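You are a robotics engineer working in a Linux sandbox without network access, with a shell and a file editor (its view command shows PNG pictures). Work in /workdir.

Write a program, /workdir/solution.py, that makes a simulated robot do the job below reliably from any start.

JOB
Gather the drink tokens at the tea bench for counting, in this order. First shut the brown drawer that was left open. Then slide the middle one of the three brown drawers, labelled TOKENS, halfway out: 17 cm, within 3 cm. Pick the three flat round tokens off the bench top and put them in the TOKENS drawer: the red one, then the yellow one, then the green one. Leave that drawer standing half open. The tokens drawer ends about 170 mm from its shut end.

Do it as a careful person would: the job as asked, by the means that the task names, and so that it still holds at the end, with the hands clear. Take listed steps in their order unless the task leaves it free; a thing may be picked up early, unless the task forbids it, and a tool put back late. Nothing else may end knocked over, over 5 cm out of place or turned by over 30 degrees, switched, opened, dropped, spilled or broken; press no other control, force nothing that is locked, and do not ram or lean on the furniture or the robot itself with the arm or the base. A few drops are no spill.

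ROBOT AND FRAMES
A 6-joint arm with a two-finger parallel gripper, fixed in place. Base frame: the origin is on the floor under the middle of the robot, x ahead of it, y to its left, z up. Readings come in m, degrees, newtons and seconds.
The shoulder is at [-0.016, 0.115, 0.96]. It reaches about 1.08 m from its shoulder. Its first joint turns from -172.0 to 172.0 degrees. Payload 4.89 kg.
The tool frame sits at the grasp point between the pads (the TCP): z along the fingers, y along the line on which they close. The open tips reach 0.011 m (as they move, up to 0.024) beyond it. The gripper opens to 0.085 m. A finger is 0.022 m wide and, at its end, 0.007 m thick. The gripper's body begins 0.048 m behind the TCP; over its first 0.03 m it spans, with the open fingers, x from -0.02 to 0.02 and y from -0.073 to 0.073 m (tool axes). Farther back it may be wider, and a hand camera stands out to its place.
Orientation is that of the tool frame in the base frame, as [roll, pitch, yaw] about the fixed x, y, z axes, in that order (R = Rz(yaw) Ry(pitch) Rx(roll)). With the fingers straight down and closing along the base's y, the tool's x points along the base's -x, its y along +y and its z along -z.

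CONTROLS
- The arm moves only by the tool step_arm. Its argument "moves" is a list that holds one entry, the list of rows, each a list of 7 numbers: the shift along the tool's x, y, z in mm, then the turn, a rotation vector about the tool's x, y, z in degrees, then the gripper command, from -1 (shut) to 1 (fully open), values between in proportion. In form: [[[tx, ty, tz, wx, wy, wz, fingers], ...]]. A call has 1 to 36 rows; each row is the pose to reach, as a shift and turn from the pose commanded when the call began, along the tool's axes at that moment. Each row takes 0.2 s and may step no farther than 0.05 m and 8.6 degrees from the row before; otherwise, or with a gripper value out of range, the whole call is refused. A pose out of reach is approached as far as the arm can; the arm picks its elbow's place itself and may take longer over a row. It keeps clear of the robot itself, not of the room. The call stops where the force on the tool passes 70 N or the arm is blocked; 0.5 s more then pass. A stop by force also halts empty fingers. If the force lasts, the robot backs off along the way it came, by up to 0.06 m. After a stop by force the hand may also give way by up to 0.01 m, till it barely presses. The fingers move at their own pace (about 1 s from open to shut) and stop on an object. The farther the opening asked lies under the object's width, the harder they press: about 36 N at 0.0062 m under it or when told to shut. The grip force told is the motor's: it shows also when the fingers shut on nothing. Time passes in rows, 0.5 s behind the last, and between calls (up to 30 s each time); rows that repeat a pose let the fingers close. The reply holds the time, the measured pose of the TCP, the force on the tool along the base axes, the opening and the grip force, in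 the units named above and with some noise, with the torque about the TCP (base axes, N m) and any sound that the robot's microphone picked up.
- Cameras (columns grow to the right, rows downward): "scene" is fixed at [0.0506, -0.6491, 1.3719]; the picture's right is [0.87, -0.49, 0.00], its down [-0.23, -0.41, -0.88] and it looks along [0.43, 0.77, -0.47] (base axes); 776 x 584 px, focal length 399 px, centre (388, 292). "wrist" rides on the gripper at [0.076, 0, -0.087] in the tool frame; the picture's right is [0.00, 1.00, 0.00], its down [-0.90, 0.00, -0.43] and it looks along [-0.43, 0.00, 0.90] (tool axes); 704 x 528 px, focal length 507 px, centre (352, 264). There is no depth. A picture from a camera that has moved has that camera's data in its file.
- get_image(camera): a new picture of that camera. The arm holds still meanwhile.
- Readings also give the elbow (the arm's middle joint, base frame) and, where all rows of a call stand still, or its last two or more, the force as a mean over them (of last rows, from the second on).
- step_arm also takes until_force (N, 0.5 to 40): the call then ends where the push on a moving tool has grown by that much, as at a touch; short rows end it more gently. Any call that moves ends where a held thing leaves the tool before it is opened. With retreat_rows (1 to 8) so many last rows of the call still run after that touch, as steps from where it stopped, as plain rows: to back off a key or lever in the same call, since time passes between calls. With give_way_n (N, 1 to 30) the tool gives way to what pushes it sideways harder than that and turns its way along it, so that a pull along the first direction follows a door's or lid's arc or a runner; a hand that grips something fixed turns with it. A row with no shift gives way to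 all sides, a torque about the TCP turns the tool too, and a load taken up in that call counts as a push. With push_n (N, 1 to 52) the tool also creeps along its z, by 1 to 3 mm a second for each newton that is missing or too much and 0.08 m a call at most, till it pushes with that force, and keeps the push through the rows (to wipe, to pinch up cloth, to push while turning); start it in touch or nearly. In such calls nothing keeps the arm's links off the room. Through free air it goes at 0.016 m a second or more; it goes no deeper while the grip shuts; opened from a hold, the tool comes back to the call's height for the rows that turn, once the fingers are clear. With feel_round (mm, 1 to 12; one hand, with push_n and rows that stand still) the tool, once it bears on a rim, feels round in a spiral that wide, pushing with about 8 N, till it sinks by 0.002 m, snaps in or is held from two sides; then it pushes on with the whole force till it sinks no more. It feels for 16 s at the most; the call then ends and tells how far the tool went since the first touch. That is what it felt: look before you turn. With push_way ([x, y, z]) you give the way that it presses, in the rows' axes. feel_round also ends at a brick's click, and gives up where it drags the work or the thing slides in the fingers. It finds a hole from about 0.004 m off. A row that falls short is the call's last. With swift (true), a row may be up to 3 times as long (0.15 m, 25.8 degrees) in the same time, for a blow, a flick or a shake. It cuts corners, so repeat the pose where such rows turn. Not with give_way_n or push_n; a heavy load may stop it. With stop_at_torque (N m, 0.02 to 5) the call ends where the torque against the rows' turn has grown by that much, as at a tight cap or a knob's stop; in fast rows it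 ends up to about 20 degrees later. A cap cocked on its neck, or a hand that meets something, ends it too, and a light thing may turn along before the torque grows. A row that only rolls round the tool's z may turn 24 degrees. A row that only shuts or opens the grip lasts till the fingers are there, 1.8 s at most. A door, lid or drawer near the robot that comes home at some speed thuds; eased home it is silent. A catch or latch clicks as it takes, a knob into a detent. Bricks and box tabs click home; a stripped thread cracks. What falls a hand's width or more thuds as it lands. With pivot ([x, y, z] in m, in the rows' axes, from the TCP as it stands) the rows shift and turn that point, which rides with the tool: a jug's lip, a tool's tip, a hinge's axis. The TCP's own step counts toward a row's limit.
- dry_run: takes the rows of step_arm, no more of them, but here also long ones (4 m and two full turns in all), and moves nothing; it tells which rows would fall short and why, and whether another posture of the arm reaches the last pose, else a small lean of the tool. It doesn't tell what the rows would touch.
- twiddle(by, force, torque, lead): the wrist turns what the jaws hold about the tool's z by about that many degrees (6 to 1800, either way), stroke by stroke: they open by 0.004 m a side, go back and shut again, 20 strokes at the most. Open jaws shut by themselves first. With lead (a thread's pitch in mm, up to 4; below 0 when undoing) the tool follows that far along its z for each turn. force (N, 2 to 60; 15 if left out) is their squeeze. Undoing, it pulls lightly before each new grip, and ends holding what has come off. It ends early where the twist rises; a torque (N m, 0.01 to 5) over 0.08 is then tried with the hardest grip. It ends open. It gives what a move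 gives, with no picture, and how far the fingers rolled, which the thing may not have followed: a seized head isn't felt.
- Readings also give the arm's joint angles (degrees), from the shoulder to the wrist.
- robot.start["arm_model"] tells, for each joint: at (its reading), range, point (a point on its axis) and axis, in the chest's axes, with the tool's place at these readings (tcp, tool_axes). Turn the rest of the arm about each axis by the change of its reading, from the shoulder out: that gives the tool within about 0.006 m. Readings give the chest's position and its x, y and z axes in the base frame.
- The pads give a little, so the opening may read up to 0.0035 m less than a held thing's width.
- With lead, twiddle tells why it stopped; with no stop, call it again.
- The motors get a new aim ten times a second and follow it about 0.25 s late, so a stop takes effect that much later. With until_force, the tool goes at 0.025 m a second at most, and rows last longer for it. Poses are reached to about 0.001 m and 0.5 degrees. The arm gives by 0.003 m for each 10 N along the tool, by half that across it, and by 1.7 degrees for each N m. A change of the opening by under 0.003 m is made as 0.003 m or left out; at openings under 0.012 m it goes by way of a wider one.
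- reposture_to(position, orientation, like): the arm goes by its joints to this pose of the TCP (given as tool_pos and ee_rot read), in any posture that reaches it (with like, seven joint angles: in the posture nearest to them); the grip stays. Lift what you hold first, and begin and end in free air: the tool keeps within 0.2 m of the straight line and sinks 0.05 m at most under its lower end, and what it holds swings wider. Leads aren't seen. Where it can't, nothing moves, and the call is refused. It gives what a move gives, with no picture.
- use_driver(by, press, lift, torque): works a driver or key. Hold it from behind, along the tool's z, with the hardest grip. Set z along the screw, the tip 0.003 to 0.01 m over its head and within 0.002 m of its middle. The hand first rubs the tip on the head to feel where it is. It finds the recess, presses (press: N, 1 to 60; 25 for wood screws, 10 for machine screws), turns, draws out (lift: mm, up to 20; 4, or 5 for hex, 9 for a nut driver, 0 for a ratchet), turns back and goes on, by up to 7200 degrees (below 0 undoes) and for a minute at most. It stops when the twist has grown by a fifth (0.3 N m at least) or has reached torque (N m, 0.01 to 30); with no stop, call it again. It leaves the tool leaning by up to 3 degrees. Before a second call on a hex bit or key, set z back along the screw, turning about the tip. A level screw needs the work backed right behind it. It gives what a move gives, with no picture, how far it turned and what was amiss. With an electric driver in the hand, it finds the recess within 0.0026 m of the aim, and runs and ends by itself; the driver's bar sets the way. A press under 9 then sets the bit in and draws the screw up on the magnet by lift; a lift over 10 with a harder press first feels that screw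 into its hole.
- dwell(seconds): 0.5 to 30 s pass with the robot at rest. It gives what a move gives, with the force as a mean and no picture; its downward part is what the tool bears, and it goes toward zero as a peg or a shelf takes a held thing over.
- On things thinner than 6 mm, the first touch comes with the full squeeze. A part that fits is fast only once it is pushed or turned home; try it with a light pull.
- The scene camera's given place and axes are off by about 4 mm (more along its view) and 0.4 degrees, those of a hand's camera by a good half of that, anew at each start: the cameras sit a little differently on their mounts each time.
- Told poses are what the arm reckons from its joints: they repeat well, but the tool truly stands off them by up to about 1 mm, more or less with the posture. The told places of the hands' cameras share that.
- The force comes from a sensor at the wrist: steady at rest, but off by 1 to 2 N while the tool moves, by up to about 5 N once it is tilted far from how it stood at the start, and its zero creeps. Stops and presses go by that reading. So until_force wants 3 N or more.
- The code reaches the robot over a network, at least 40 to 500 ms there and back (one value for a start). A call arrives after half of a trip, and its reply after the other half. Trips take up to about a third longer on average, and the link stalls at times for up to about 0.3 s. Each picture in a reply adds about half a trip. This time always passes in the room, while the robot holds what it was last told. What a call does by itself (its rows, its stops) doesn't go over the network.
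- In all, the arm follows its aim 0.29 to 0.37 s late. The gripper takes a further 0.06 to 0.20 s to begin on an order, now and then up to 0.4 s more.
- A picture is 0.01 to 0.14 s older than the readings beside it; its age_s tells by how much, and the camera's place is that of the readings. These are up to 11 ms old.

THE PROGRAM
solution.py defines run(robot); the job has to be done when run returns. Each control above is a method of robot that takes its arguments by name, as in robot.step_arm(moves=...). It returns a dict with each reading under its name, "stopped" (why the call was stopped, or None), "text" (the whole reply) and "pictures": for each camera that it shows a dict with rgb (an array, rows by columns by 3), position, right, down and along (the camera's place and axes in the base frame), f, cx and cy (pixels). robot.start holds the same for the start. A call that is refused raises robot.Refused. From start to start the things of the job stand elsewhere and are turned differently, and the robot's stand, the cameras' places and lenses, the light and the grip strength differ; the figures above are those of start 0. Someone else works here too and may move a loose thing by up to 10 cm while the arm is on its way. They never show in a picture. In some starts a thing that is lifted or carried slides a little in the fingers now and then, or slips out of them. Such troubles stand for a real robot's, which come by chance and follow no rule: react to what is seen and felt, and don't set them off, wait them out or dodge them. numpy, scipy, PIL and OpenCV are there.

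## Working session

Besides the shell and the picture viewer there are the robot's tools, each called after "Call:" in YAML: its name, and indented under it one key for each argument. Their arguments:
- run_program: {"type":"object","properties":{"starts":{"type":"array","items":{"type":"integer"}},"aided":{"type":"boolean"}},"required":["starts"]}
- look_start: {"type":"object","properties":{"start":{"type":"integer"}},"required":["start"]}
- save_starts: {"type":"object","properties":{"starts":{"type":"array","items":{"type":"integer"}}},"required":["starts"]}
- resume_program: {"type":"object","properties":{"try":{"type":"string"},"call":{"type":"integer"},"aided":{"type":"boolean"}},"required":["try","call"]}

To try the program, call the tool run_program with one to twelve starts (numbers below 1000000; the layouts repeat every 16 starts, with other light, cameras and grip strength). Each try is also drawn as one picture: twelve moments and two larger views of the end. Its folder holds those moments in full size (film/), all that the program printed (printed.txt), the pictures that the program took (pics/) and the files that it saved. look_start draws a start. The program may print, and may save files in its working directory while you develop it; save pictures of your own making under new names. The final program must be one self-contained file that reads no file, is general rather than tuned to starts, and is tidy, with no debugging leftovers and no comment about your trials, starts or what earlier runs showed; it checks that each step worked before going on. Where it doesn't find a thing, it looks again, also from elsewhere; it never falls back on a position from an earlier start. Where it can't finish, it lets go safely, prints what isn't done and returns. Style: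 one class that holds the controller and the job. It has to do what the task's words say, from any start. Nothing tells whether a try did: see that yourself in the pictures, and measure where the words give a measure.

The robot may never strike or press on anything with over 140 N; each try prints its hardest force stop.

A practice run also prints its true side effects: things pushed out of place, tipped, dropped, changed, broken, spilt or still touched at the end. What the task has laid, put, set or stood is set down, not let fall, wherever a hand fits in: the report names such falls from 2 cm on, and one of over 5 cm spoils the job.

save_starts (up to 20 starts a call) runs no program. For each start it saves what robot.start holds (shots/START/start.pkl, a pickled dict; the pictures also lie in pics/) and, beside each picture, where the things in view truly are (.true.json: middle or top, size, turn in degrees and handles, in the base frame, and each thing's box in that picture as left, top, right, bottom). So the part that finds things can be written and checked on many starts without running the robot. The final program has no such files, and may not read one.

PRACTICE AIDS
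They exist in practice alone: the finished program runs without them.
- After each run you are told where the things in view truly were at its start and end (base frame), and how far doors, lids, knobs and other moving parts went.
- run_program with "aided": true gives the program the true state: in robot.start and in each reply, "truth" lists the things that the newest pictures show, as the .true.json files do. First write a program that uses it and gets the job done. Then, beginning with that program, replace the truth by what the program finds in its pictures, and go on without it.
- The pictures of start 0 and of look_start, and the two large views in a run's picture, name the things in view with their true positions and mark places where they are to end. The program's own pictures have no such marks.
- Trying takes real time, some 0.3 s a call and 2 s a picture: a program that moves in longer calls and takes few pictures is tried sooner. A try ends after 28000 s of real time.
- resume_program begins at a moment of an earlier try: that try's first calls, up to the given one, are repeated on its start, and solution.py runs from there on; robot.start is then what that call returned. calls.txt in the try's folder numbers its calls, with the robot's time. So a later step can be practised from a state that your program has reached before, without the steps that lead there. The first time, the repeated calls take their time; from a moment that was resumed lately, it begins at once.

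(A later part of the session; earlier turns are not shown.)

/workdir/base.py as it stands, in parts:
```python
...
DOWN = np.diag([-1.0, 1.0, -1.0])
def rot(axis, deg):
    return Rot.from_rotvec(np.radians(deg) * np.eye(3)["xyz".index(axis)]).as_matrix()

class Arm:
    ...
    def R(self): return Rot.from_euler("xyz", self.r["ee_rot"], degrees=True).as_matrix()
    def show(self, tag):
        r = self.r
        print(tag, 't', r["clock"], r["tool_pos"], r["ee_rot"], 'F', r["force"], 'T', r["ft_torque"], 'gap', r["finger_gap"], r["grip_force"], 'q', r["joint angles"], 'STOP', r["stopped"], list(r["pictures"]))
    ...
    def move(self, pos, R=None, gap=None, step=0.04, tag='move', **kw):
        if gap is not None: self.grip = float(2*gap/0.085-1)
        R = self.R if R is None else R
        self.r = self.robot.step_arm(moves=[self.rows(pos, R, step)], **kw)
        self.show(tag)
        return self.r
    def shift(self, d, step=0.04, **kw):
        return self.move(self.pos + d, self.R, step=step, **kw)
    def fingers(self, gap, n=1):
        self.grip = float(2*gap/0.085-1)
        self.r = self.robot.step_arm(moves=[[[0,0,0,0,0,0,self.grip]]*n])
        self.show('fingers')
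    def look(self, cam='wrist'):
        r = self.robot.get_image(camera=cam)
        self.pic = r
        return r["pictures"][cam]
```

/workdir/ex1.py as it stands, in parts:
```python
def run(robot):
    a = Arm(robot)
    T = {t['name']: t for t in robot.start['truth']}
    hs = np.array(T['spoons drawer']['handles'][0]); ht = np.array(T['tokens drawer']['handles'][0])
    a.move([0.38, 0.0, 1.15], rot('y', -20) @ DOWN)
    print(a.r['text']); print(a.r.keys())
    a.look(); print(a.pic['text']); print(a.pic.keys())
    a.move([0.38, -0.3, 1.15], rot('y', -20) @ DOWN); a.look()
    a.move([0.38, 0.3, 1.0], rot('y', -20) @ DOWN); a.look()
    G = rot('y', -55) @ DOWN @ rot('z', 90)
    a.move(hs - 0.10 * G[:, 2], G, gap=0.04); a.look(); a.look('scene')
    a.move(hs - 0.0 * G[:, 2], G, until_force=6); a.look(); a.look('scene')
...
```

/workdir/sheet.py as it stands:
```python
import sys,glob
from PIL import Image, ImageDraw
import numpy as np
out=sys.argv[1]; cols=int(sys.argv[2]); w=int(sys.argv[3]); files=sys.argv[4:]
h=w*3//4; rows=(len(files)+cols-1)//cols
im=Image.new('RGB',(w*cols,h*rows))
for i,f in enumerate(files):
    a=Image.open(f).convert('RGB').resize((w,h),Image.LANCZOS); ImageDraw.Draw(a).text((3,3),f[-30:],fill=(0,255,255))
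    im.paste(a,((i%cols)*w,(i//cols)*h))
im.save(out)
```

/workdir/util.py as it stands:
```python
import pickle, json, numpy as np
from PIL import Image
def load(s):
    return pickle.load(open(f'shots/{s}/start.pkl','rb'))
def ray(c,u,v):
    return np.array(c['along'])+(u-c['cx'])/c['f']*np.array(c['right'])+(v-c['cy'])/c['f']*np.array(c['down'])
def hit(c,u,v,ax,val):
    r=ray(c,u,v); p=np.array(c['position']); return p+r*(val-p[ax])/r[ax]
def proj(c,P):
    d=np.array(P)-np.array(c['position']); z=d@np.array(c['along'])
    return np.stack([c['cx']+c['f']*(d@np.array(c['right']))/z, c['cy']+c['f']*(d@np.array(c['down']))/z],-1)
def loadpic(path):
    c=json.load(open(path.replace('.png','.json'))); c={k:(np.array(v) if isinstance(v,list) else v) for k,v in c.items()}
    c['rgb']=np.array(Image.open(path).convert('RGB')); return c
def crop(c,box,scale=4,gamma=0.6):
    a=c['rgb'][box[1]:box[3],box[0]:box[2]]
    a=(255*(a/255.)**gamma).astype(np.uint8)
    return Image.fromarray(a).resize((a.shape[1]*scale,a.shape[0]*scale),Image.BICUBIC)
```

```bash
cd /workdir; head -34 runs/003_start0/printed.txt | cut -c1-200; ls runs/003_start0/pics/*scene.png; python3 sheet.py pics/a.png 3 640 $(ls runs/003_start0/pics/*scene.png | tail -n +2)
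```

```text
move t 4.1 [0.4498, -0.2, 0.9997] [150.0, -0.1, 90.0] F [0.6, 1.1, -1.6] T [-0.15, -0.05, -0.06] gap 0.0852 0.0 q [-60.2, -18.8, 0.0, 136.2, 133.3, 64.3, 33.4] STOP None []
{'stopped': None, 'text': "would fall short: row 12, 13, 14 (row 12: the arm would meet the robot's body; short by 0.006 m and 0.0 degrees; another posture of the arm reaches the last pose)", 'would f
-0.13 40 0 would fall short: row 12, 13, 14 (row 12: the arm would meet the robot's body; short by 0.006 m and 0.0 degrees; another posture of the arm reaches the last pose)
-0.13 40 15 would fall short: row 13, 14 (row 13: the arm would meet the robot's body; short by 0.006 m and 0.0 degrees; no clear posture reaches the last pose from here; it does with the tool turned 
-0.13 40 30 every row is in reach
-0.13 40 45 every row is in reach
-0.13 45 0 would fall short: row 11, 12, 13, 14 (row 11: the arm would meet the robot's body; short by 0.01 m and 0.0 degrees; another posture of the arm reaches the last pose)
-0.13 45 15 would fall short: row 13, 14 (row 13: the arm would meet the robot's body; short by 0.015 m and 0.0 degrees; no clear posture reaches the last pose from here; it does with the tool turned 
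-0.13 45 30 every row is in reach
-0.13 45 45 every row is in reach
-0.13 50 0 would fall short: row 8, 9, 10, 11, 12, 13, 14 (row 8: the arm would meet the robot's body; short by 0.004 m and 0.0 degrees; another posture of the arm reaches the last pose)
-0.13 50 15 would fall short: row 12, 13, 14 (row 12: the arm would meet the robot's body; short by 0.011 m and 0.0 degrees; another posture of the arm reaches the last pose)
-0.13 50 30 every row is in reach
-0.13 50 45 every row is in reach
-0.13 60 0 would fall short: row 7, 8, 9, 10, 11, 12, 13, 14 (row 7: the arm would meet the robot's body; short by 0.023 m and 0.0 degrees; another posture of the arm reaches the last pose)
-0.13 60 15 would fall short: row 6, 7, 8, 9, 10, 11, 12, 13, 14 (row 6: the arm would meet the robot's body; short by 0.005 m and 0.0 degrees; another posture of the arm reaches the last pose)
-0.13 60 30 every row is in reach
-0.13 60 45 every row is in reach
-0.23 40 0 every row is in reach
-0.23 40 15 every row is in reach
-0.23 40 30 every row is in reach
-0.23 40 45 every row is in reach
-0.23 45 0 every row is in reach
-0.23 45 15 every row is in reach
-0.23 45 30 every row is in reach
-0.23 45 45 every row is in reach
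-0.23 50 0 every row is in reach
-0.23 50 15 every row is in reach
-0.23 50 30 every row is in reach
-0.23 50 45 every row is in reach
-0.23 60 0 would fall short: row 6, 7, 8, 9, 10, 11, 12, 13, 14 (row 6: the arm would meet the robot's body; short by 0.006 m and 0.0 degrees; no clear posture reaches the last pose from here; it does
-0.23 60 15 would fall short: row 8, 9, 10, 11, 12, 13, 14 (row 8: the arm would meet the robot's body; short by 0.008 m and 0.0 degrees; another posture of the arm reaches the last pose)
-0.23 60 30 every row is in reach
-0.23 60 45 every row is in reach
runs/003_start0/pics/000_scene.png
runs/003_start0/pics/039_scene.png
runs/003_start0/pics/042_scene.png
runs/003_start0/pics/045_scene.png
runs/003_start0/pics/048_scene.png
runs/003_start0/pics/051_scene.png
runs/003_start0/pics/054_scene.png
runs/003_start0/pics/056_scene.png
```

View /workdir/pics/a.png

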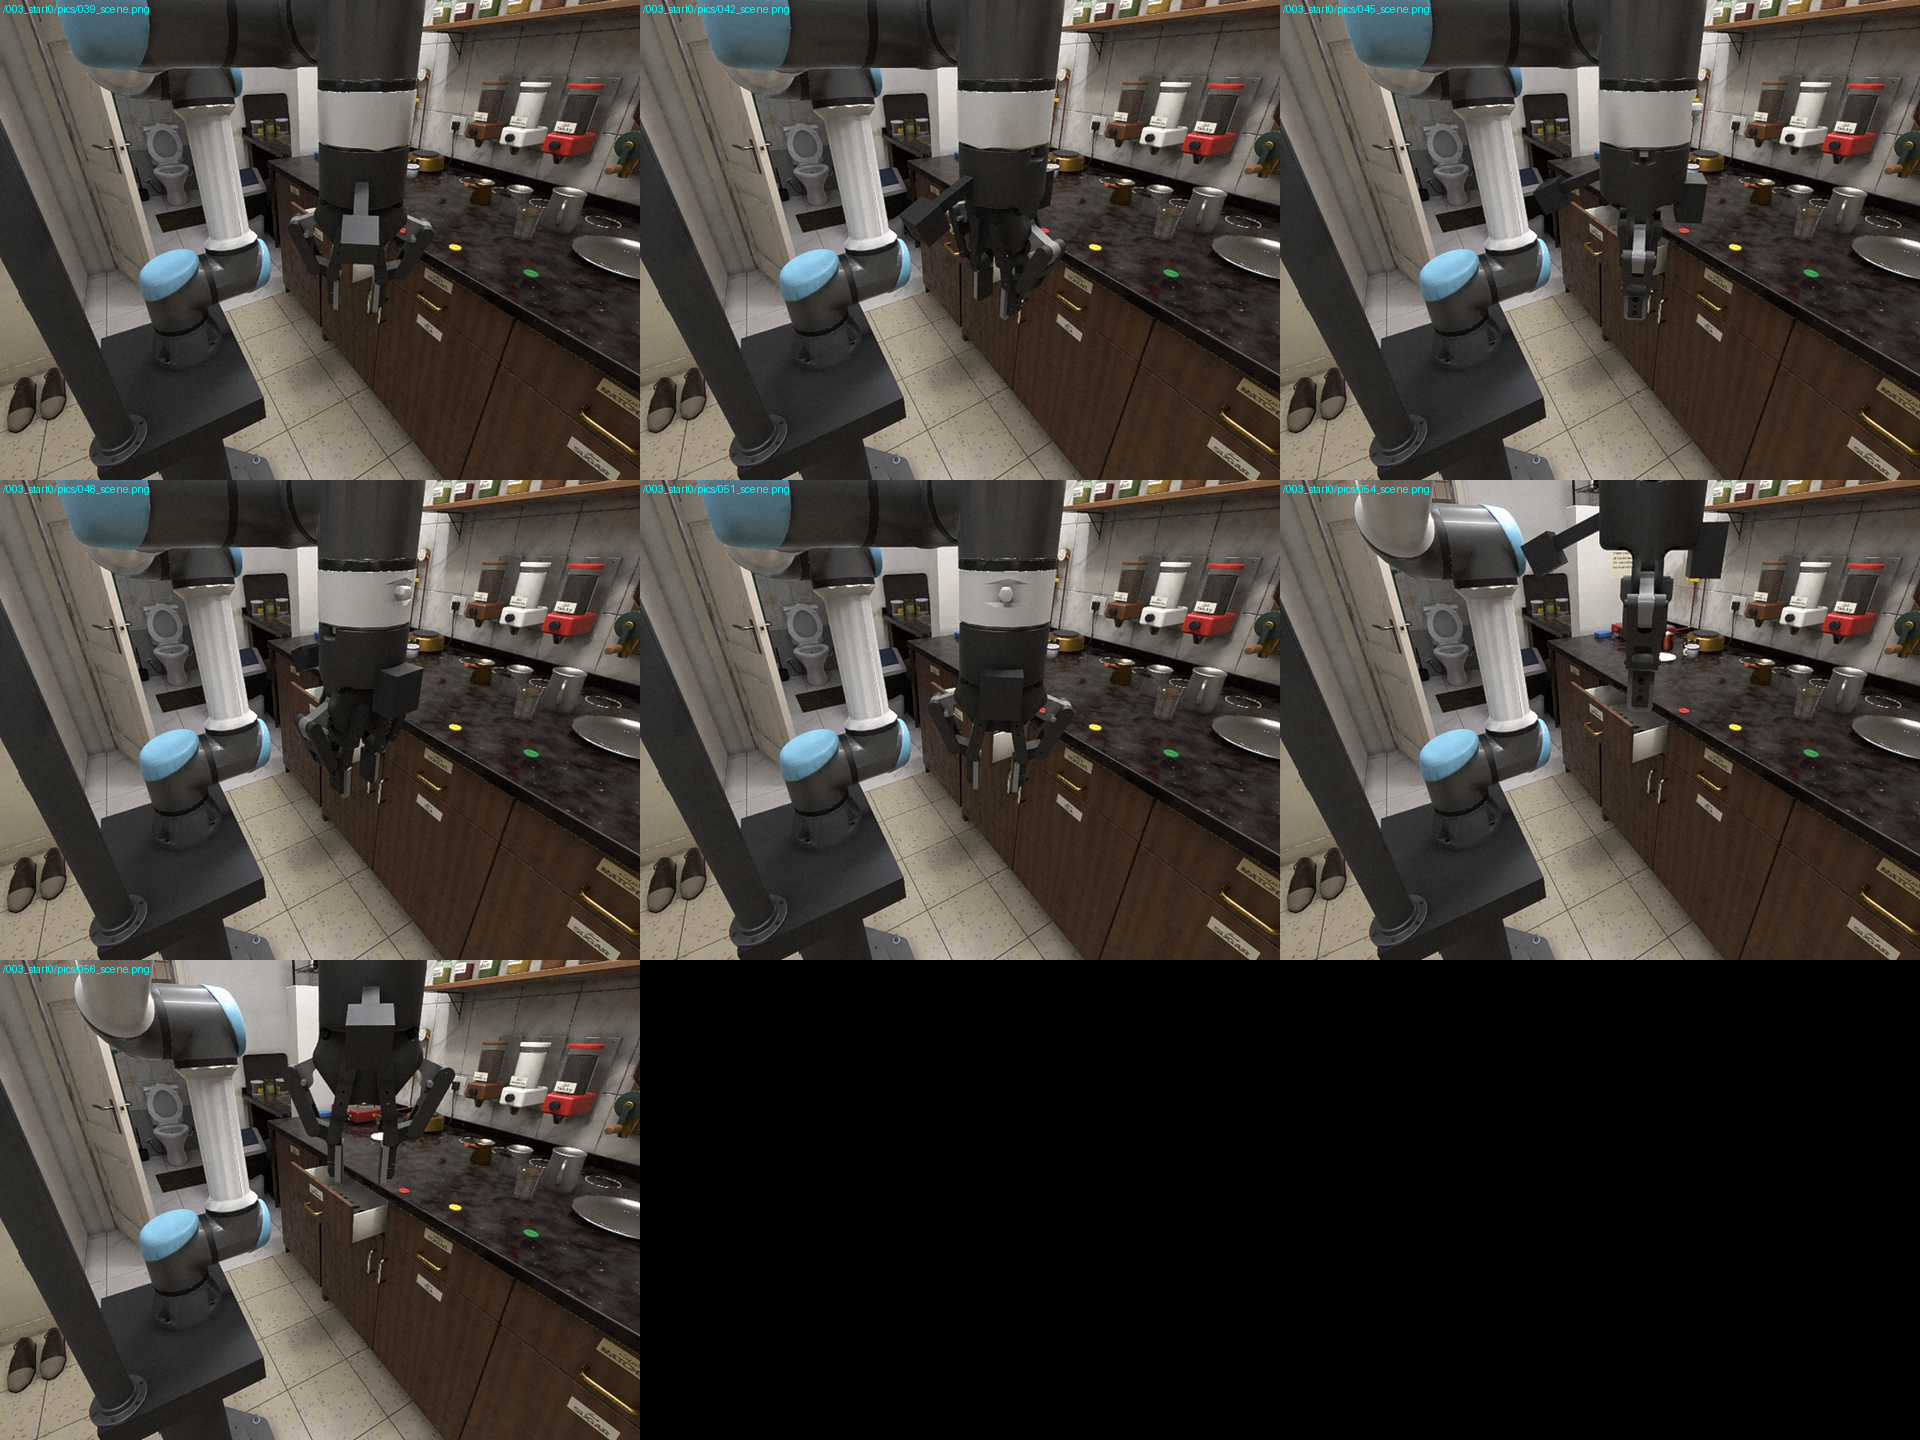

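```bash
cd /workdir; cat > hand.py <<'EOF'
import numpy as np, itertools
from scipy.spatial.transform import Rotation as Rot
def box(c,h,R=np.eye(3)):
    return np.array([np.array(c)+R@(np.array(s)*h) for s in itertools.product((-1,1),repeat=3)])
def cyl(r,z0,z1,n=24):
    t=np.linspace(0,2*np.pi,n,endpoint=False)
    return np.concatenate([np.c_[r*np.cos(t),r*np.sin(t),np.full(n,z)] for z in (z0,z1)])
def hand(gap):
    """convex parts in tool frame"""
    Z=0.1384
    qs=np.linspace(0,0.8,200); g=2*(0.0132+0.055*np.cos(qs)-0.0375*np.sin(qs)-0.0189-0.0066)
    q=np.interp(-gap,-g,qs)
    K=np.array([0.0306+0.0315*np.cos(q)+0.0038*np.sin(q),0.0549+0.0315*np.sin(q)-0.0038*np.cos(q)-Z])
    F=np.array([0.0132+0.055*np.cos(q)-0.0375*np.sin(q),0.0609+0.055*np.sin(q)+0.0375*np.cos(q)-Z])
    P={}
    t=np.linspace(0,2*np.pi,12,endpoint=False)
    def link(pts,r,hx,s):
        return np.array([[x,s*(p[0]+r*np.cos(a)),p[1]+r*np.sin(a)] for p in pts for a in t for x in (-hx,hx)])
    for s in (-1,1):
        P[f'coupler{s}']=link([K,F+[0.0,0]],0.0065,0.0135,s)
        P[f'driver{s}']=link([K,[0.0306,0.0549-Z]],0.0065,0.008,s)
        P[f'spring{s}']=link([[0.0132,0.0609-Z],F+[-0.018,0.0065]],0.006,0.0195,s)
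        P[f'pad{s}']=box([0,s*(gap/2+0.0036),F[1]+0.01352+0.01875],[0.011,0.0036,0.01875])
        P[f'foll{s}']=link([F,F+[-0.018,0.0065],F+[-0.014,0.028]],0.006,0.0135,s)
    P['body']=cyl(0.0375,-0.145,-0.088)
    P['wrist']=cyl(0.039,-0.29,-0.145)
    P['palm']=box([0,0,-0.077],[0.015,0.042,0.012])
    al=np.array([-0.43,0,0.903]); dn=np.array([-0.903,0,-0.43]); Rc=np.c_[[0,1,0],dn,al]
    P['cam']=box(np.array([0.076,0,-0.087])-0.012*al,[0.0125,0.0115,0.012],Rc)
    P['bracket']=np.concatenate([box([0.036,0,-0.122],[0.002,0.005,0.004]),box([0.078,0,-0.101],[0.002,0.005,0.004])])
    P['box']=box([-0.0465,0,-0.097],[0.0105,0.016,0.02])
    P['plug']=box([-0.04,0,-0.168],[0.006,0.005,0.005])
    return P
EOF
cat > ov.py <<'EOF'
from util import *; from hand import *; import cv2
from scipy.spatial import ConvexHull
poses={'039':([0.2198,-0.4206,1.1698],[-179.9,0.2,-126.4]),'042':([0.2203,-0.4198,1.1699],[-179.8,0.1,-171.4]),'045':([0.2201,-0.4197,1.1701],[-179.9,-0.2,143.6]),'051':([0.2199,-0.4201,1.1703],[-180.0,0.1,53.7]),'054':([0.2203,-0.4196,1.27],[-179.9,-0.3,143.4]),'056':([0.2204,-0.4203,1.2696],[180.0,-0.1,-126.5])}
im=Image.new('RGB',(3*640,2*780)); S=3
for i,(n,(p,e)) in enumerate(poses.items()):
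    c=loadpic(f'runs/003_start0/pics/{n}_scene.png'); R=Rot.from_euler('xyz',e,degrees=True).as_matrix()
    b=(290,140,550,400) if n<'054' else (290,20,550,280)
    a=np.array(crop(c,b,S,0.45))
    for k,V in hand(0.0324).items():
        uv=(proj(c,V@R.T+p)+[-1.5,0]-b[:2])*S; h=uv[ConvexHull(uv).vertices]
        cv2.polylines(a,[np.round(h).astype(np.int32)],True,(255,0,0),1)
    im.paste(Image.fromarray(a[:,30:670+60]).resize((640,713)),((i%3)*640,(i//3)*780))
im.save('pics/a.png')
EOF
python3 ov.py
```

```text
(no output)
```

View /workdir/pics/a.png

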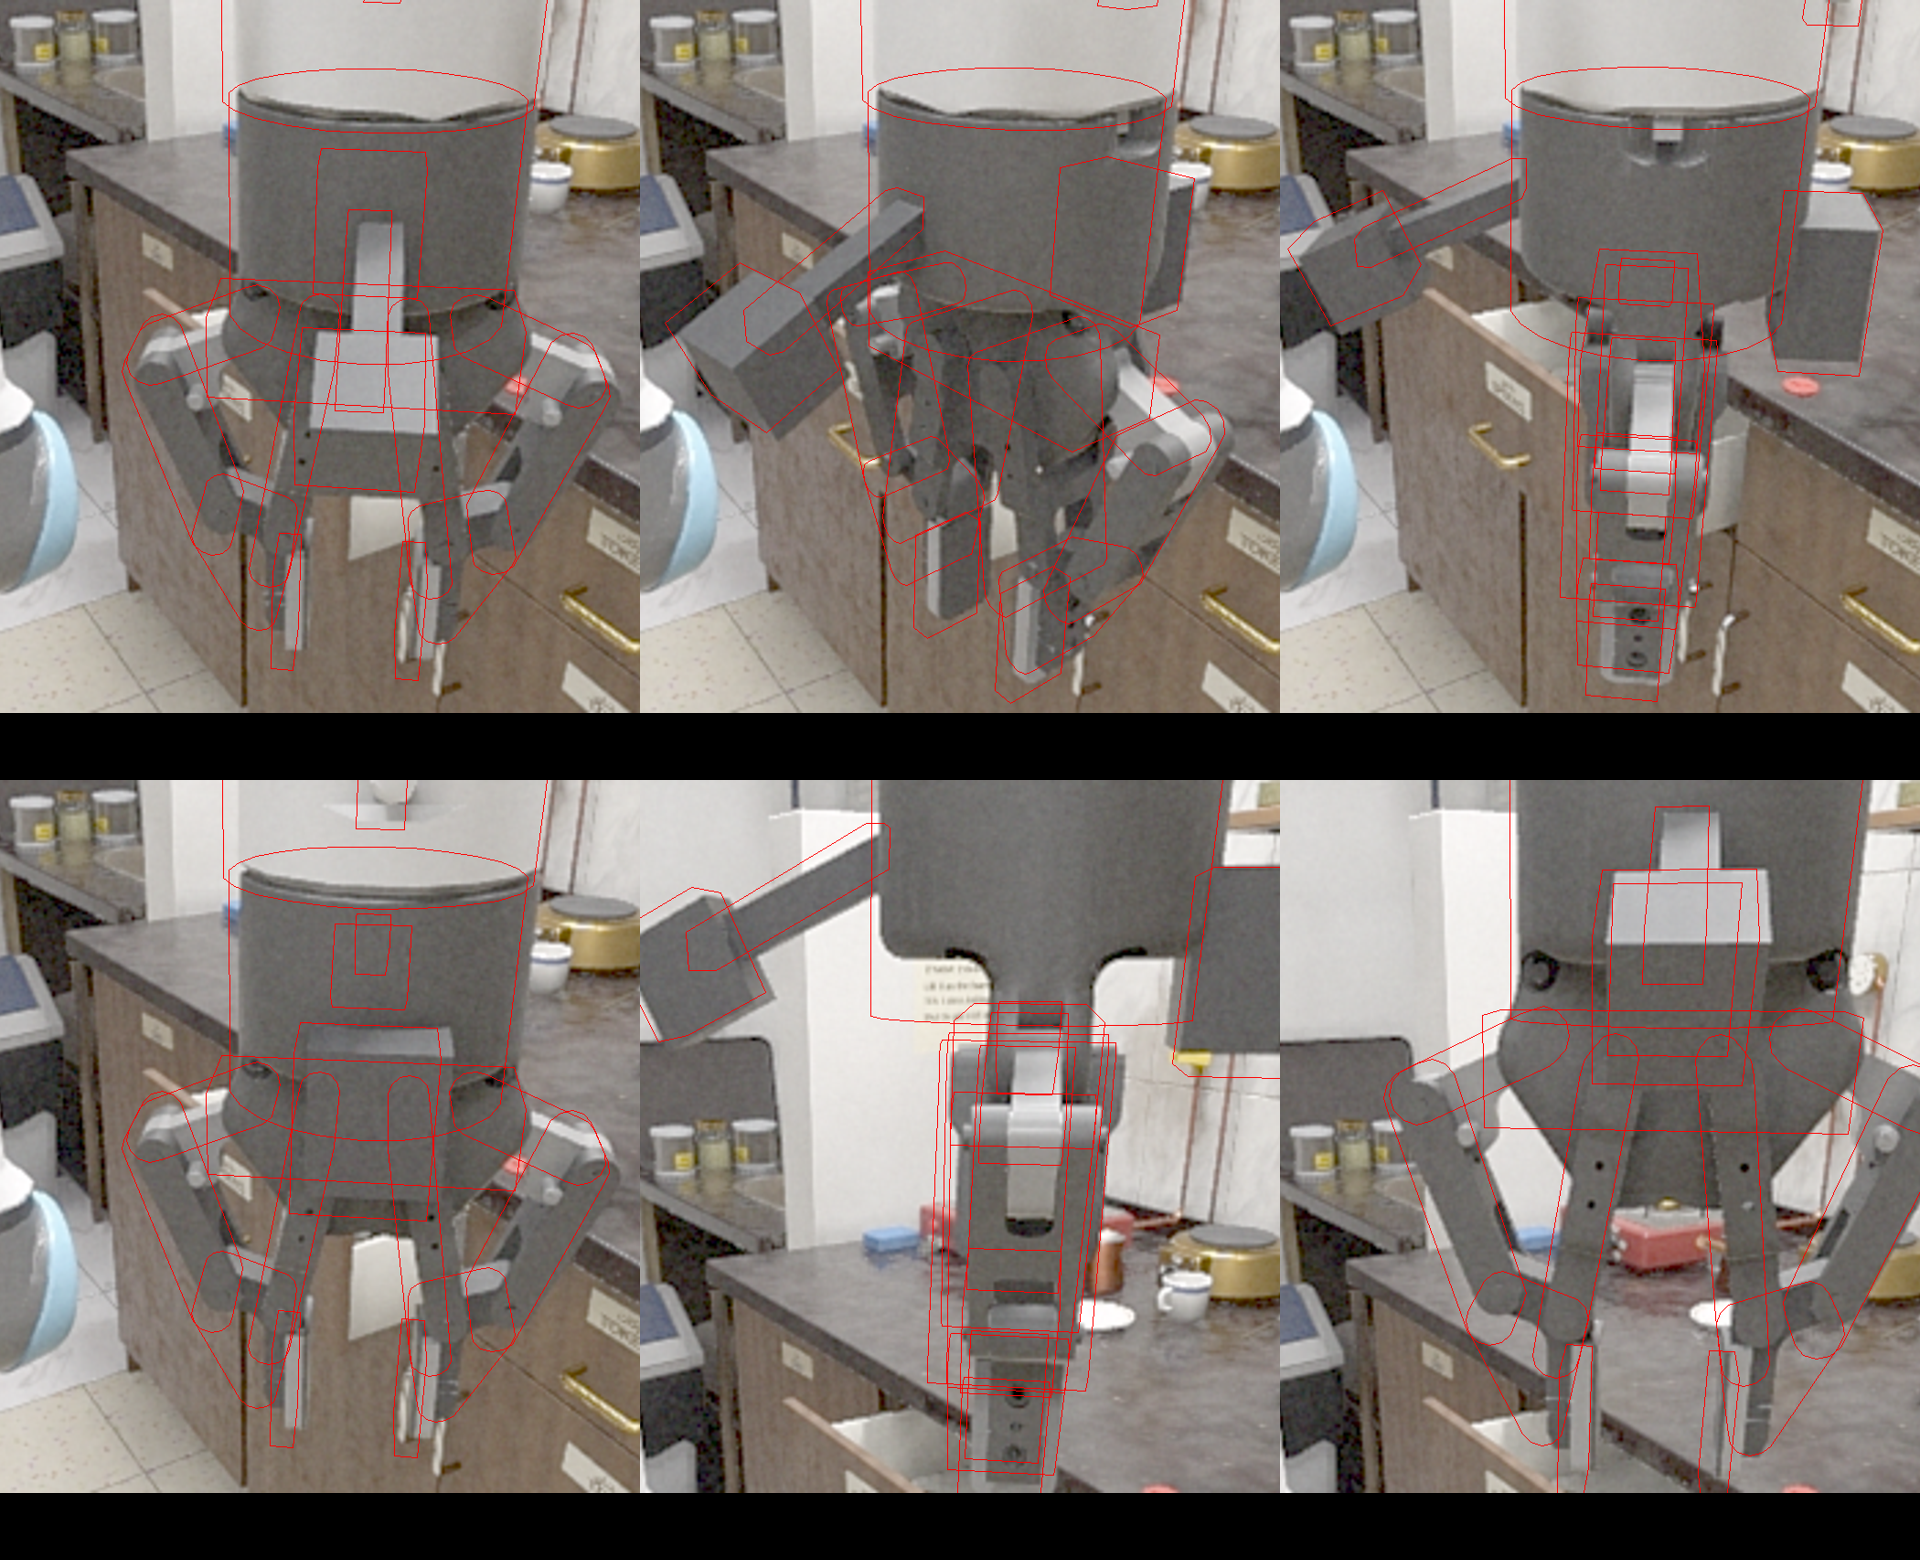

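```bash
cd /workdir; cat > slot.py <<'EOF'
from hand import *; from base import rot, DOWN
from scipy.spatial import ConvexHull
H=hand(0.036)
def outline(R):
    pts=[]
    for V in H.values():
        Q=(V@R.T)[:,[0,2]]; h=Q[ConvexHull(Q).vertices]
        for a,b in zip(h,np.roll(h,-1,0)):
            n=int(np.linalg.norm(b-a)/0.001)+1
            pts.append(a+(b-a)*np.arange(n)[:,None]/n)
    return np.concatenate(pts)
def sd(P,x0,x1,z0,z1):
    dx=np.maximum(x0-P[...,0],P[...,0]-x1); dz=np.maximum(z0-P[...,1],P[...,1]-z1)
    return (np.hypot(np.maximum(dx,0),np.maximum(dz,0))+np.minimum(np.maximum(dx,dz),0)).min(-1)
def clear(O,xs,z,d):
    P=O[None]+np.stack([xs,np.full_like(xs,z)],-1)[:,None]
    # x relative to bench edge
    f=sd(P,-0.5,0.056-d,0.6,0.876); b=np.minimum(sd(P,0,0.6,0.884,0.92),sd(P,0.036,0.6,0.86,0.92))
    return f,b
if __name__=='__main__':
  xs=np.arange(-0.12,0.0,0.001); zs=np.arange(0.90,0.744,-0.005)
  for d in (0.17,0.18,0.19):
    for lean in (-10,-5,0,5,10):
        out=[]
        for th in (30,40,45,50,55,60,70,90,110,120,125,130,135,140,150):
            O=outline(rot('y',-lean)@rot('z',th)@DOWN)
            C=np.array([np.minimum(*clear(O,xs,z,d)) for z in zs])
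            out.append(f'{th}:{C.max(1).min()*1000:.0f}/{C.min(0).max()*1000:.0f}')
        print(d,lean,' '.join(out))
EOF
python3 slot.py
```

```text
0.17 -10 30:-14/-16 40:-9/-11 45:-7/-8 50:-4/-5 55:-3/-5 60:-5/-7 70:-7/-10 90:-6/-9 110:-7/-10 120:-6/-7 125:-9/-9 130:-10/-11 135:-11/-12 140:-12/-13 150:-13/-18
0.17 -5 30:-12/-17 40:-8/-12 45:-6/-9 50:-3/-7 55:-3/-5 60:-5/-7 70:-7/-10 90:-6/-10 110:-7/-10 120:-6/-7 125:-8/-8 130:-10/-10 135:-11/-11 140:-11/-12 150:-12/-17
0.17 0 30:-12/-17 40:-8/-11 45:-6/-10 50:-3/-9 55:-4/-7 60:-5/-7 70:-7/-10 90:-7/-10 110:-7/-10 120:-5/-7 125:-7/-7 130:-9/-9 135:-10/-10 140:-11/-11 150:-11/-17
0.17 5 30:-13/-18 40:-9/-12 45:-7/-11 50:-3/-10 55:-4/-8 60:-6/-7 70:-8/-10 90:-7/-10 110:-8/-10 120:-6/-7 125:-5/-5 130:-7/-7 135:-9/-9 140:-10/-12 150:-14/-17
0.17 10 30:-14/-18 40:-10/-13 45:-7/-12 50:-3/-11 55:-5/-9 60:-7/-7 70:-9/-10 90:-8/-9 110:-9/-10 120:-7/-7 125:-5/-5 130:-5/-5 135:-7/-8 140:-10/-11 150:-15/-17
0.18 -10 30:-10/-12 40:-4/-6 45:-2/-3 50:0/-0 55:1/0 60:-0/-2 70:-3/-5 90:-2/-4 110:-3/-5 120:-2/-2 125:-4/-4 130:-6/-6 135:-7/-7 140:-8/-8 150:-8/-13
0.18 -5 30:-7/-12 40:-4/-7 45:-2/-4 50:2/-2 55:1/-0 60:-0/-2 70:-3/-5 90:-2/-5 110:-3/-5 120:-1/-2 125:-3/-3 130:-5/-5 135:-6/-6 140:-7/-7 150:-7/-13
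0.18 0 30:-8/-12 40:-5/-6 45:-3/-5 50:1/-4 55:0/-2 60:-1/-2 70:-3/-5 90:-3/-5 110:-3/-5 120:-1/-2 125:-2/-2 130:-4/-4 135:-5/-5 140:-6/-6 150:-9/-12
0.18 5 30:-10/-13 40:-6/-7 45:-2/-6 50:1/-5 55:-0/-3 60:-2/-2 70:-4/-5 90:-4/-5 110:-4/-5 120:-2/-2 125:-0/-0 130:-2/-2 135:-4/-4 140:-6/-7 150:-11/-12
0.18 10 30:-10/-13 40:-5/-8 45:-2/-7 50:-1/-6 55:0/-4 60:-2/-2 70:-5/-5 90:-4/-4 110:-5/-5 120:-2/-2 125:0/0 130:-0/-0 135:-2/-3 140:-6/-6 150:-10/-12
0.19 -10 30:-5/-7 40:0/-1 45:3/2 50:5/5 55:6/5 60:4/3 70:2/0 90:3/1 110:2/0 120:3/3 125:1/1 130:-1/-1 135:-2/-2 140:-3/-3 150:-3/-8
0.19 -5 30:-4/-7 40:-0/-2 45:3/1 50:6/3 55:6/5 60:4/3 70:1/-0 90:2/0 110:1/-0 120:4/3 125:2/2 130:-0/-0 135:-1/-1 140:-2/-2 150:-4/-8
0.19 0 30:-5/-7 40:-1/-1 45:2/-0 50:6/1 55:5/3 60:3/3 70:0/-0 90:1/0 110:0/-0 120:3/3 125:3/3 130:1/1 135:-0/-0 140:-1/-1 150:-7/-7
0.19 5 30:-6/-8 40:-1/-2 45:2/-1 50:6/-0 55:5/2 60:3/3 70:-0/-0 90:0/0 110:-0/-0 120:3/3 125:5/5 130:3/3 135:1/1 140:-1/-2 150:-6/-7
0.19 10 30:-6/-8 40:-1/-3 45:2/-2 50:3/-1 55:5/1 60:3/3 70:0/0 90:1/1 110:0/0 120:3/3 125:5/5 130:5/5 135:2/2 140:-1/-1 150:-6/-7
```

```bash
cd /workdir; cat > dp.py <<'EOF'
import sys
from hand import *; from base import rot, DOWN
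from scipy.spatial import ConvexHull
from scipy.ndimage import maximum_filter
H=hand(0.034)
H['body']=cyl(0.0375,-0.145,-0.098)
d=float(sys.argv[1]); side=float(sys.argv[2])
def outline(R):
    pts=[]
    for V in H.values():
        Q=(V@R.T)[:,[0,2]]; h=Q[ConvexHull(Q).vertices]
        for a,b in zip(h,np.roll(h,-1,0)):
            n=int(np.linalg.norm(b-a)/0.002)+1
            pts.append(a+(b-a)*np.arange(n)[:,None]/n)
    P=np.concatenate(pts)
    k=np.round(P[:,1]/0.001).astype(int); out=[]
    o=np.lexsort((P[:,0],k)); P=P[o]; k=k[o]
    first=np.r_[True,k[1:]!=k[:-1]]; last=np.r_[k[1:]!=k[:-1],True]
    return P[first|last]
def sd(P,x0,x1,z0,z1):
    dx=np.maximum(x0-P[...,0],P[...,0]-x1); dz=np.maximum(z0-P[...,1],P[...,1]-z1)
    return (np.hypot(np.maximum(dx,0),np.maximum(dz,0))+np.minimum(np.maximum(dx,dz),0)).min(-1)
xs=np.arange(-0.095,-0.02,0.0015); zs=np.arange(0.88,0.744,-0.005)
ths=np.arange(25,156,5); leans=np.arange(-15,16,3)
C=np.zeros((len(zs),len(ths),len(leans),len(xs)),np.float32)
for i,th in enumerate(ths):
    for j,le in enumerate(leans):
        O=outline(rot('y',-le)@rot('x',side)@rot('z',th)@DOWN).astype(np.float32)
        P=O[None,None]+np.stack(np.meshgrid(xs,zs),-1)[:,:,None].astype(np.float32)
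        C[:,i,j]=np.minimum(sd(P,-0.5,0.056-d,0.6,0.876),np.minimum(sd(P,0,0.6,0.884,0.92),sd(P,0.036,0.6,0.86,0.92)))
def best(size):
    V=[C[0]]
    for k in range(1,len(zs)): V.append(np.minimum(C[k],maximum_filter(V[-1],size=size)))
    idx=np.unravel_index(V[-1].argmax(),V[-1].shape)
    return f'{V[-1].max()*1000:.1f} th{ths[idx[0]]} le{leans[idx[1]]} x{xs[idx[2]]:.3f}'
print(d,side,'straight',best((1,1,1)),'| x',best((1,1,5)),'| x,th',best((3,1,5)),'| all',best((3,3,7)))
EOF
for s in 0 -15 15; do python3 dp.py 0.18 $s; done; python3 dp.py 0.17 0;  python3 dp.py 0.19 0
```

```text
0.18 0.0 straight 1.6 th130 le15 x-0.044 | x 1.8 th50 le-6 x-0.060 | x,th 6.3 th55 le-3 x-0.057 | all 6.4 th45 le9 x-0.024
0.18 -15.0 straight 2.0 th130 le15 x-0.044 | x 2.5 th50 le0 x-0.048 | x,th 7.1 th55 le0 x-0.050 | all 7.1 th50 le6 x-0.032
0.18 15.0 straight 2.3 th125 le15 x-0.045 | x 3.0 th55 le-6 x-0.063 | x,th 6.1 th55 le-3 x-0.056 | all 6.7 th45 le9 x-0.027
0.17 0.0 straight -3.0 th130 le15 x-0.039 | x -2.5 th50 le-6 x-0.056 | x,th 2.2 th55 le0 x-0.045 | all 2.2 th50 le3 x-0.033
0.19 0.0 straight 6.7 th125 le15 x-0.048 | x 6.8 th125 le15 x-0.048 | x,th 11.5 th55 le-3 x-0.062 | all 11.5 th45 le9 x-0.029
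```

```bash
cd /workdir; cat > dp2.py <<'EOF'
import sys
src=open('dp.py').read().split('def best')[0].replace('ths=np.arange(25,156,5); leans=np.arange(-15,16,3)','ths=np.arange(0,76,2.5); leans=np.array([-4,0,4])').replace('zs=np.arange(0.88,','zs=np.arange(0.92,').replace('0.0015','0.001')
exec(src)
for j,le in enumerate(leans):
    print('lean',le)
    for k,z in enumerate(zs):
        c=C[k,:,j]; b=c.max(1); 
        if le==0 or k%3==0: print(f'{z:.3f}',' '.join(f'{ths[i]:.0f}:{b[i]*1000:.0f}@{-xs[c[i].argmax()]*1000:.0f}' for i in range(8,len(ths),2)))
EOF
python3 dp2.py 0.185 0 | sed -n 14,52p
```

```text
lean 0
0.920 20:42@70 25:40@70 30:38@71 35:36@72 40:34@72 45:33@73 50:31@74 55:30@74 60:30@75 65:29@75 70:29@75 75:29@75
0.915 20:41@70 25:39@70 30:36@71 35:35@72 40:33@73 45:31@73 50:30@74 55:28@74 60:28@75 65:27@75 70:27@76 75:27@76
0.910 20:40@69 25:38@70 30:36@71 35:33@72 40:31@73 45:30@73 50:29@74 55:28@75 60:27@75 65:26@76 70:26@76 75:26@76
0.905 20:39@69 25:36@70 30:34@70 35:32@71 40:30@72 45:28@72 50:27@73 55:25@74 60:24@74 65:24@75 70:24@75 75:24@75
0.900 20:38@68 25:35@69 30:32@70 35:30@70 40:28@71 45:26@72 50:24@72 55:23@73 60:22@73 65:22@74 70:21@74 75:21@74
0.895 20:37@68 25:34@69 30:31@69 35:29@70 40:27@71 45:24@71 50:23@72 55:21@72 60:21@73 65:20@73 70:19@74 75:20@74
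0.890 20:36@68 25:33@68 30:30@69 35:28@70 40:25@71 45:23@71 50:21@72 55:20@72 60:19@73 65:18@73 70:18@73 75:17@74
0.885 20:36@68 25:32@68 30:29@69 35:26@70 40:24@70 45:22@71 50:20@71 55:18@72 60:17@72 65:16@73 70:16@73 75:16@73
0.880 20:35@67 25:32@68 30:28@69 35:25@69 40:23@70 45:20@71 50:19@71 55:17@72 60:16@72 65:15@72 70:14@73 75:14@73
0.875 20:33@68 25:31@68 30:27@69 35:24@69 40:21@70 45:19@70 50:17@71 55:15@71 60:14@72 65:13@72 70:12@72 75:12@72
0.870 20:30@71 25:29@69 30:26@68 35:23@69 40:20@69 45:18@70 50:15@70 55:14@71 60:12@71 65:11@72 70:11@72 75:10@72
0.865 20:26@74 25:25@71 30:24@69 35:22@69 40:19@69 45:16@70 50:14@70 55:12@70 60:10@71 65:9@71 70:8@71 75:8@71
0.860 20:24@76 25:22@73 30:22@71 35:21@69 40:18@69 45:15@70 50:13@70 55:10@70 60:9@71 65:8@71 70:7@71 75:6@71
0.855 20:22@77 25:20@75 30:19@73 35:19@70 40:17@69 45:14@70 50:11@70 55:9@70 60:8@71 65:7@71 70:6@71 75:5@71
0.850 20:20@78 25:19@76 30:17@74 35:17@71 40:16@69 45:13@69 50:10@70 55:8@70 60:6@71 65:5@71 70:4@71 75:4@71
0.845 20:19@78 25:18@76 30:16@74 35:15@71 40:15@69 45:12@69 50:9@69 55:7@70 60:6@70 65:4@70 70:3@70 75:3@71
0.840 20:19@78 25:17@76 30:16@73 35:15@71 40:14@68 45:12@68 50:9@69 55:7@69 60:5@69 65:3@70 70:3@70 75:2@70
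0.835 20:19@78 25:17@76 30:16@73 35:14@71 40:14@68 45:11@68 50:8@68 55:6@68 60:4@69 65:3@69 70:2@69 75:1@69
0.830 20:18@78 25:17@75 30:15@73 35:14@70 40:13@67 45:11@67 50:7@67 55:5@68 60:4@68 65:2@68 70:1@68 75:0@68
0.825 20:18@77 25:16@75 30:15@72 35:13@70 40:13@67 45:10@67 50:7@67 55:5@67 60:3@67 65:1@67 70:0@68 75:0@68
0.820 20:18@77 25:16@75 30:14@72 35:13@69 40:12@66 45:10@66 50:6@66 55:4@66 60:2@67 65:1@67 70:-0@67 75:-1@67
0.815 20:18@77 25:16@74 30:14@71 35:12@69 40:12@66 45:9@66 50:6@66 55:3@66 60:2@66 65:0@66 70:-1@66 75:-2@66
0.810 20:16@77 25:15@74 30:14@71 35:12@68 40:11@65 45:8@65 50:6@65 55:3@65 60:1@65 65:-0@65 70:-1@65 75:-2@65
0.805 20:11@82 25:11@77 30:11@73 35:11@68 40:11@65 45:9@64 50:6@63 55:4@63 60:2@62 65:2@61 70:1@60 75:1@60
0.800 20:6@87 25:6@82 30:6@78 35:6@73 40:6@69 45:6@58 50:7@59 55:7@60 60:6@58 65:5@57 70:4@57 75:4@57
0.795 20:1@92 25:1@87 30:1@83 35:1@78 40:1@74 45:3@55 50:7@56 55:10@56 60:9@55 65:8@54 70:8@54 75:7@54
0.790 20:-4@95 25:-4@92 30:-4@88 35:-3@53 40:-0@54 45:3@55 50:6@56 55:10@56 60:11@54 65:10@53 70:9@53 75:9@52
0.785 20:-8@51 25:-7@52 30:-5@52 35:-4@53 40:-1@53 45:2@54 50:6@55 55:10@56 60:11@54 65:12@51 70:11@50 75:11@50
0.780 20:-9@50 25:-8@51 30:-6@51 35:-4@52 40:-2@52 45:1@53 50:5@54 55:9@55 60:11@54 65:12@51 70:12@50 75:11@50
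0.775 20:-8@46 25:-8@48 30:-7@50 35:-5@51 40:-3@52 45:0@52 50:4@53 55:9@55 60:11@54 65:12@51 70:11@50 75:11@50
0.770 20:-3@37 25:-3@39 30:-3@42 35:-3@46 40:-3@50 45:-0@52 50:4@53 55:8@55 60:11@54 65:12@51 70:11@50 75:11@50
0.765 20:-3@36 25:-2@37 30:0@39 35:2@41 40:2@44 45:2@49 50:4@53 55:8@54 60:11@53 65:12@51 70:11@50 75:11@50
0.760 20:-3@36 25:-2@37 30:0@39 35:2@41 40:4@43 45:6@45 50:7@50 55:10@53 60:12@52 65:12@51 70:11@50 75:11@50
0.755 20:-3@36 25:-2@38 30:-2@41 35:1@42 40:4@43 45:6@45 50:9@48 55:12@51 60:13@52 65:12@51 70:11@50 75:11@50
0.750 20:-6@39 25:-4@40 30:-2@41 35:1@42 40:4@43 45:6@45 50:9@48 55:12@51 60:13@52 65:12@51 70:11@50 75:11@50
0.745 20:-6@39 25:-4@40 30:-2@41 35:1@42 40:4@43 45:6@45 50:9@48 55:12@51 60:13@52 65:12@51 70:11@50 75:11@50
lean 4
0.920 20:43@70 25:41@71 30:39@71 35:38@72 40:36@73 45:34@73 50:33@74 55:33@74 60:32@74 65:31@75 70:31@75 75:31@75
```

```bash
cd /workdir; cat >> base.py <<'EOF'
    def path(self, poses, tag='path', **kw):
        p0, R0 = self.pos, self.R
        rows = [[*map(float, R0.T @ (np.array(p) - p0) * 1000), *map(float, Rot.from_matrix(R0.T @ R).as_rotvec(degrees=True)), self.grip] for p, R in poses]
        self.r = self.robot.step_arm(moves=[rows], **kw)
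        self.show(tag)
    def dry(self, poses):
        p0, R0 = self.pos, self.R
        rows = [[*map(float, R0.T @ (np.array(p) - p0) * 1000), *map(float, Rot.from_matrix(R0.T @ R).as_rotvec(degrees=True)), 0.0] for p, R in poses]
        return self.robot.dry_run(moves=[rows])
EOF
cat > ex3.py <<'EOF'

def grasp(al, psi): return rot('y', -al) @ DOWN @ rot('z', 90) @ rot('x', 0) @ rot('y', psi)
def run(robot):
    a = Arm(robot)
    T = {t['name']: t for t in robot.start['truth']}
    hs = np.array(T['spoons drawer']['handles'][0]); ht = np.array(T['tokens drawer']['handles'][0])
    a.move([0.45, 0.0, 1.05], rot('y', -30) @ DOWN @ rot('z', 90))
    print(grasp(55, 30))
    for y in (-0.13, -0.23):
      for al in (50, 60, 70):
        for psi in (20, 30, 40):
            G = grasp(al, psi)
            r = a.dry([([0.6, y, 0.9], G)] + [([x, y, 0.762], G) for x in np.arange(0.65, 0.39, -0.02)])
            print(y, al, psi, r['text'][:60].replace('\n', ' | '))
    for y in (0.22, 0.32):
      for al in (50, 60):
        for psi in (-30, -15, 0, 15, 30):
            G = grasp(al, psi)
            r = a.dry([([0.6, y, 0.9], G)] + [([x, y, 0.762], G) for x in np.arange(0.65, 0.39, -0.02)])
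            print(y, al, psi, r['text'][:60].replace('\n', ' | '))
    print(r)
    G = grasp(55, 0)
    a.move([0.42, 0.3, 1.0], G, gap=0.03)
    a.move(hs - 0.10 * G[:, 2], G)
    a.move(hs - 0.008 * G[:, 2], G, until_force=6)
    a.fingers(0.0)
    a.shift([0.12, 0, 0], step=0.015)
    a.shift([0.05, 0, 0], step=0.003, until_force=15)
    a.fingers(0.03)
    a.shift(-0.12 * G[:, 2])
    G = grasp(55, 30)
    a.move(ht - 0.12 * G[:, 2], G); a.look()
    a.move(ht + 0.01 * G[:, 2], G, step=0.01, until_force=5); a.look()
    a.move(ht - 0.008 * G[:, 2], G)
    a.fingers(0.0); a.look()
    a.shift([-0.185, 0, 0], step=0.015); a.look(); a.look('scene')
    a.fingers(0.03)
    a.shift(-0.06 * G[:, 2])
    a.move([0.45, ht[1], 1.0], DOWN, gap=0.0)
    # probes
    a.move([0.66, ht[1], 0.96], DOWN); a.move([0.66, ht[1], 0.925], DOWN)
    a.shift([0.04, 0, 0], step=0.002, until_force=4, tag='EDGE'); a.fingers(0, 3)
    a.move([0.66, ht[1], 0.96], DOWN)
    a.move([0.71, ht[1] - 0.05, 0.96], DOWN)
    a.shift([0, 0, -0.04], step=0.002, until_force=4, tag='TOP shut'); a.fingers(0, 3)
    a.move([0.71, ht[1] - 0.05, 0.96], DOWN, gap=0.046); a.fingers(0.046)
    a.shift([0, 0, -0.04], step=0.002, until_force=4, tag='TOP 46'); a.fingers(0.046, 3)
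    a.move([0.71, ht[1] - 0.05, 0.96], DOWN, gap=0.0)
    a.move([0.553, ht[1], 0.96], DOWN)
    a.move([0.553, ht[1], 0.915], DOWN)
    a.shift([0, 0, -0.04], step=0.002, until_force=4, tag='FRONT TOP'); a.fingers(0, 3)
    a.move([0.553, ht[1], 1.0], DOWN, gap=0.046); a.look()
EOF
cat base.py ex3.py > solution.py
```

```text
(no output)
```

Call:
run_program:
  starts: [0]
  aided: true

```text
start 0: the program ran to its end; ended at 80 s after 79 calls; force stops 0; side effects: none; picture: runs/004_start0/film.png
truly, at the start (base frame, m): spoons drawer middle [0.728, 0.321, 0.764], slid to 0.15 (shut 0.0, open 0.336); tokens drawer middle [0.878, -0.13, 0.764], slid to 0.0 (shut 0.0, open 0.336); drink token middle [0.728, 0.024, 0.922], turned -49.0 degrees; drink token middle [0.778, -0.129, 0.922], turned -89.0 degrees; drink token middle [0.831, -0.313, 0.922], turned -77.0 degrees
truly, at the end (base frame, m): spoons drawer middle [0.878, 0.321, 0.764], slid to -0.0 (shut 0.0, open 0.336); tokens drawer middle [0.694, -0.13, 0.764], slid to 0.1843 (shut 0.0, open 0.336); inside of the tokens drawer top [0.739, -0.13, 0.725], turned 0.0 degrees; drink token middle [0.778, -0.129, 0.922], turned -89.0 degrees; drink token middle [0.831, -0.313, 0.922], turned -77.0 degrees; drink token middle [0.637, -0.121, 0.727], turned 1.0 degrees; drink token middle [0.636, -0.16, 0.727], turned -102.0 degrees; drink token middle [0.638, -0.052, 0.727], turned -178.0 degrees; drink token middle [0.637, -0.227, 0.727], turned -54.0 degrees; drink token middle [0.683, -0.121, 0.727], turned -106.0 degrees; drink token middle [0.682, -0.163, 0.727], turned 139.0 degrees; drink token middle [0.68, -0.05, 0.727], turned 146.0 degrees; drink token middle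 [0.642, -0.006, 0.727], turned 24.0 degrees; drink token middle [0.679, -0.227, 0.727], turned -104.0 degrees; drink token middle [0.641, -0.273, 0.727], turned -130.0 degrees; drink token middle [0.722, -0.116, 0.727], turned -119.0 degrees
truly, parts that move: spoons drawer slides from 0 (shut) to 336 (open) mm: 150 at the start, -0 to 150 on the way, -0 at the end; tokens drawer slides from 0 (shut) to 336 (open) mm: 0 at the start, 0 to 184.4 on the way, 184.3 at the end; coffee cupboard door turns from 0 (shut) to 110 (open) degrees: 0 at the start, 0 to 0 on the way, 0 at the end; tea cupboard door turns from 0 (shut) to 110 (open) degrees: 0 at the start, 0 to 0 on the way, 0 at the end
 -0.1, 180.0] F [-0.2, 0.2, 0.3] T [-0.06, -0.05, 0.02] gap 0.0 26.0 q [-26.8, 28.0, 0.0, 84.4, 112.3, 90.1, -26.8] STOP stopped in row 12: the force on the tool changed by as much as was asked; the commanded pose now lies on the row's line, as far along as the tool got []
fingers t 62.3 [0.7107, -0.1791, 0.9436] [-179.9, -0.1, 180.0] F [-0.1, 0.2, -0.5] T [-0.04, -0.02, 0.02] gap 0.0 26.3 q [-26.8, 28.0, 0.0, 84.4, 112.3, 90.1, -26.8] STOP None []
move t 63.9 [0.7097, -0.1809, 0.96] [179.8, 0.0, -180.0] F [0.0, 0.5, -0.8] T [-0.08, 0.01, -0.01] gap 0.0456 0.0 q [-27.1, 27.1, 0.0, 83.2, 110.2, 89.8, -27.1] STOP None []
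fingers t 64.9 [0.7097, -0.1809, 0.9599] [179.8, 0.0, -180.0] F [0.2, 0.3, -0.8] T [-0.05, 0.03, -0.01] gap 0.0456 0.2 q [-27.1, 27.1, 0.0, 83.2, 110.2, 89.8, -27.1] STOP None []
TOP 46 t 68.0 [0.7098, -0.1808, 0.9415] [179.8, 0.0, -180.0] F [0.0, 0.6, -0.2] T [-0.1, -0.01, 0.02] gap 0.0456 0.1 q [-27.1, 28.0, 0.0, 84.7, 112.6, 89.9, -27.0] STOP stopped in row 12: the force on the tool changed by as much as was asked; the commanded pose now lies on the row's line, as far along as the tool got []
fingers t 69.4 [0.7098, -0.1809, 0.9415] [179.8, 0.0, -180.0] F [-0.1, 0.5, -0.2] T [-0.07, -0.01, 0.03] gap 0.0456 0.1 q [-27.1, 28.0, 0.0, 84.7, 112.6, 89.8, -27.0] STOP None []
move t 71.0 [0.7098, -0.1797, 0.9597] [-179.9, 0.4, -180.0] F [0.2, 0.7, -0.6] T [-0.11, 0.03, 0.0] gap 0.0 26.4 q [-27.0, 26.9, 0.0, 83.8, 111.0, 89.9, -27.0] STOP None []
move t 72.8 [0.5527, -0.1306, 0.9609] [180.0, -0.1, 180.0] F [0.4, 0.0, -0.8] T [0.01, 0.07, 0.02] gap 0.0 26.1 q [-30.0, 5.9, 0.0, 111.4, 117.2, 90.0, -30.0] STOP None []
move t 74.0 [0.5528, -0.1295, 0.9149] [180.0, -0.3, 180.0] F [0.1, -0.3, -0.1] T [0.04, -0.01, 0.01] gap 0.0 25.5 q [-29.9, 9.5, 0.0, 115.0, 124.2, 90.2, -29.9] STOP None []
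FRONT TOP t 77.0 [0.5531, -0.1294, 0.8977] [180.0, -0.3, 180.0] F [0.0, -0.3, 0.4] T [0.01, -0.06, 0.04] gap 0.0 26.5 q [-29.9, 10.9, 0.0, 116.3, 127.0, 90.1, -29.9] STOP stopped in row 12: the force on the tool changed by as much as was asked; the commanded pose now lies on the row's line, as far along as the tool got []
fingers t 78.4 [0.5531, -0.1294, 0.8977] [180.0, -0.3, 180.0] F [0.0, -0.2, 0.1] T [0.03, -0.03, 0.05] gap 0.0 26.3 q [-29.9, 10.9, 0.0, 116.3, 127.0, 90.2, -29.9] STOP None []
move t 79.7 [0.5528, -0.1299, 1.0] [179.8, 0.4, -180.0] F [0.3, 0.1, -1.1] T [-0.01, 0.04, -0.02] gap 0.046 0.0 q [-30.2, 3.4, 0.0, 107.9, 111.6, 89.7, -30.2] STOP None []
```

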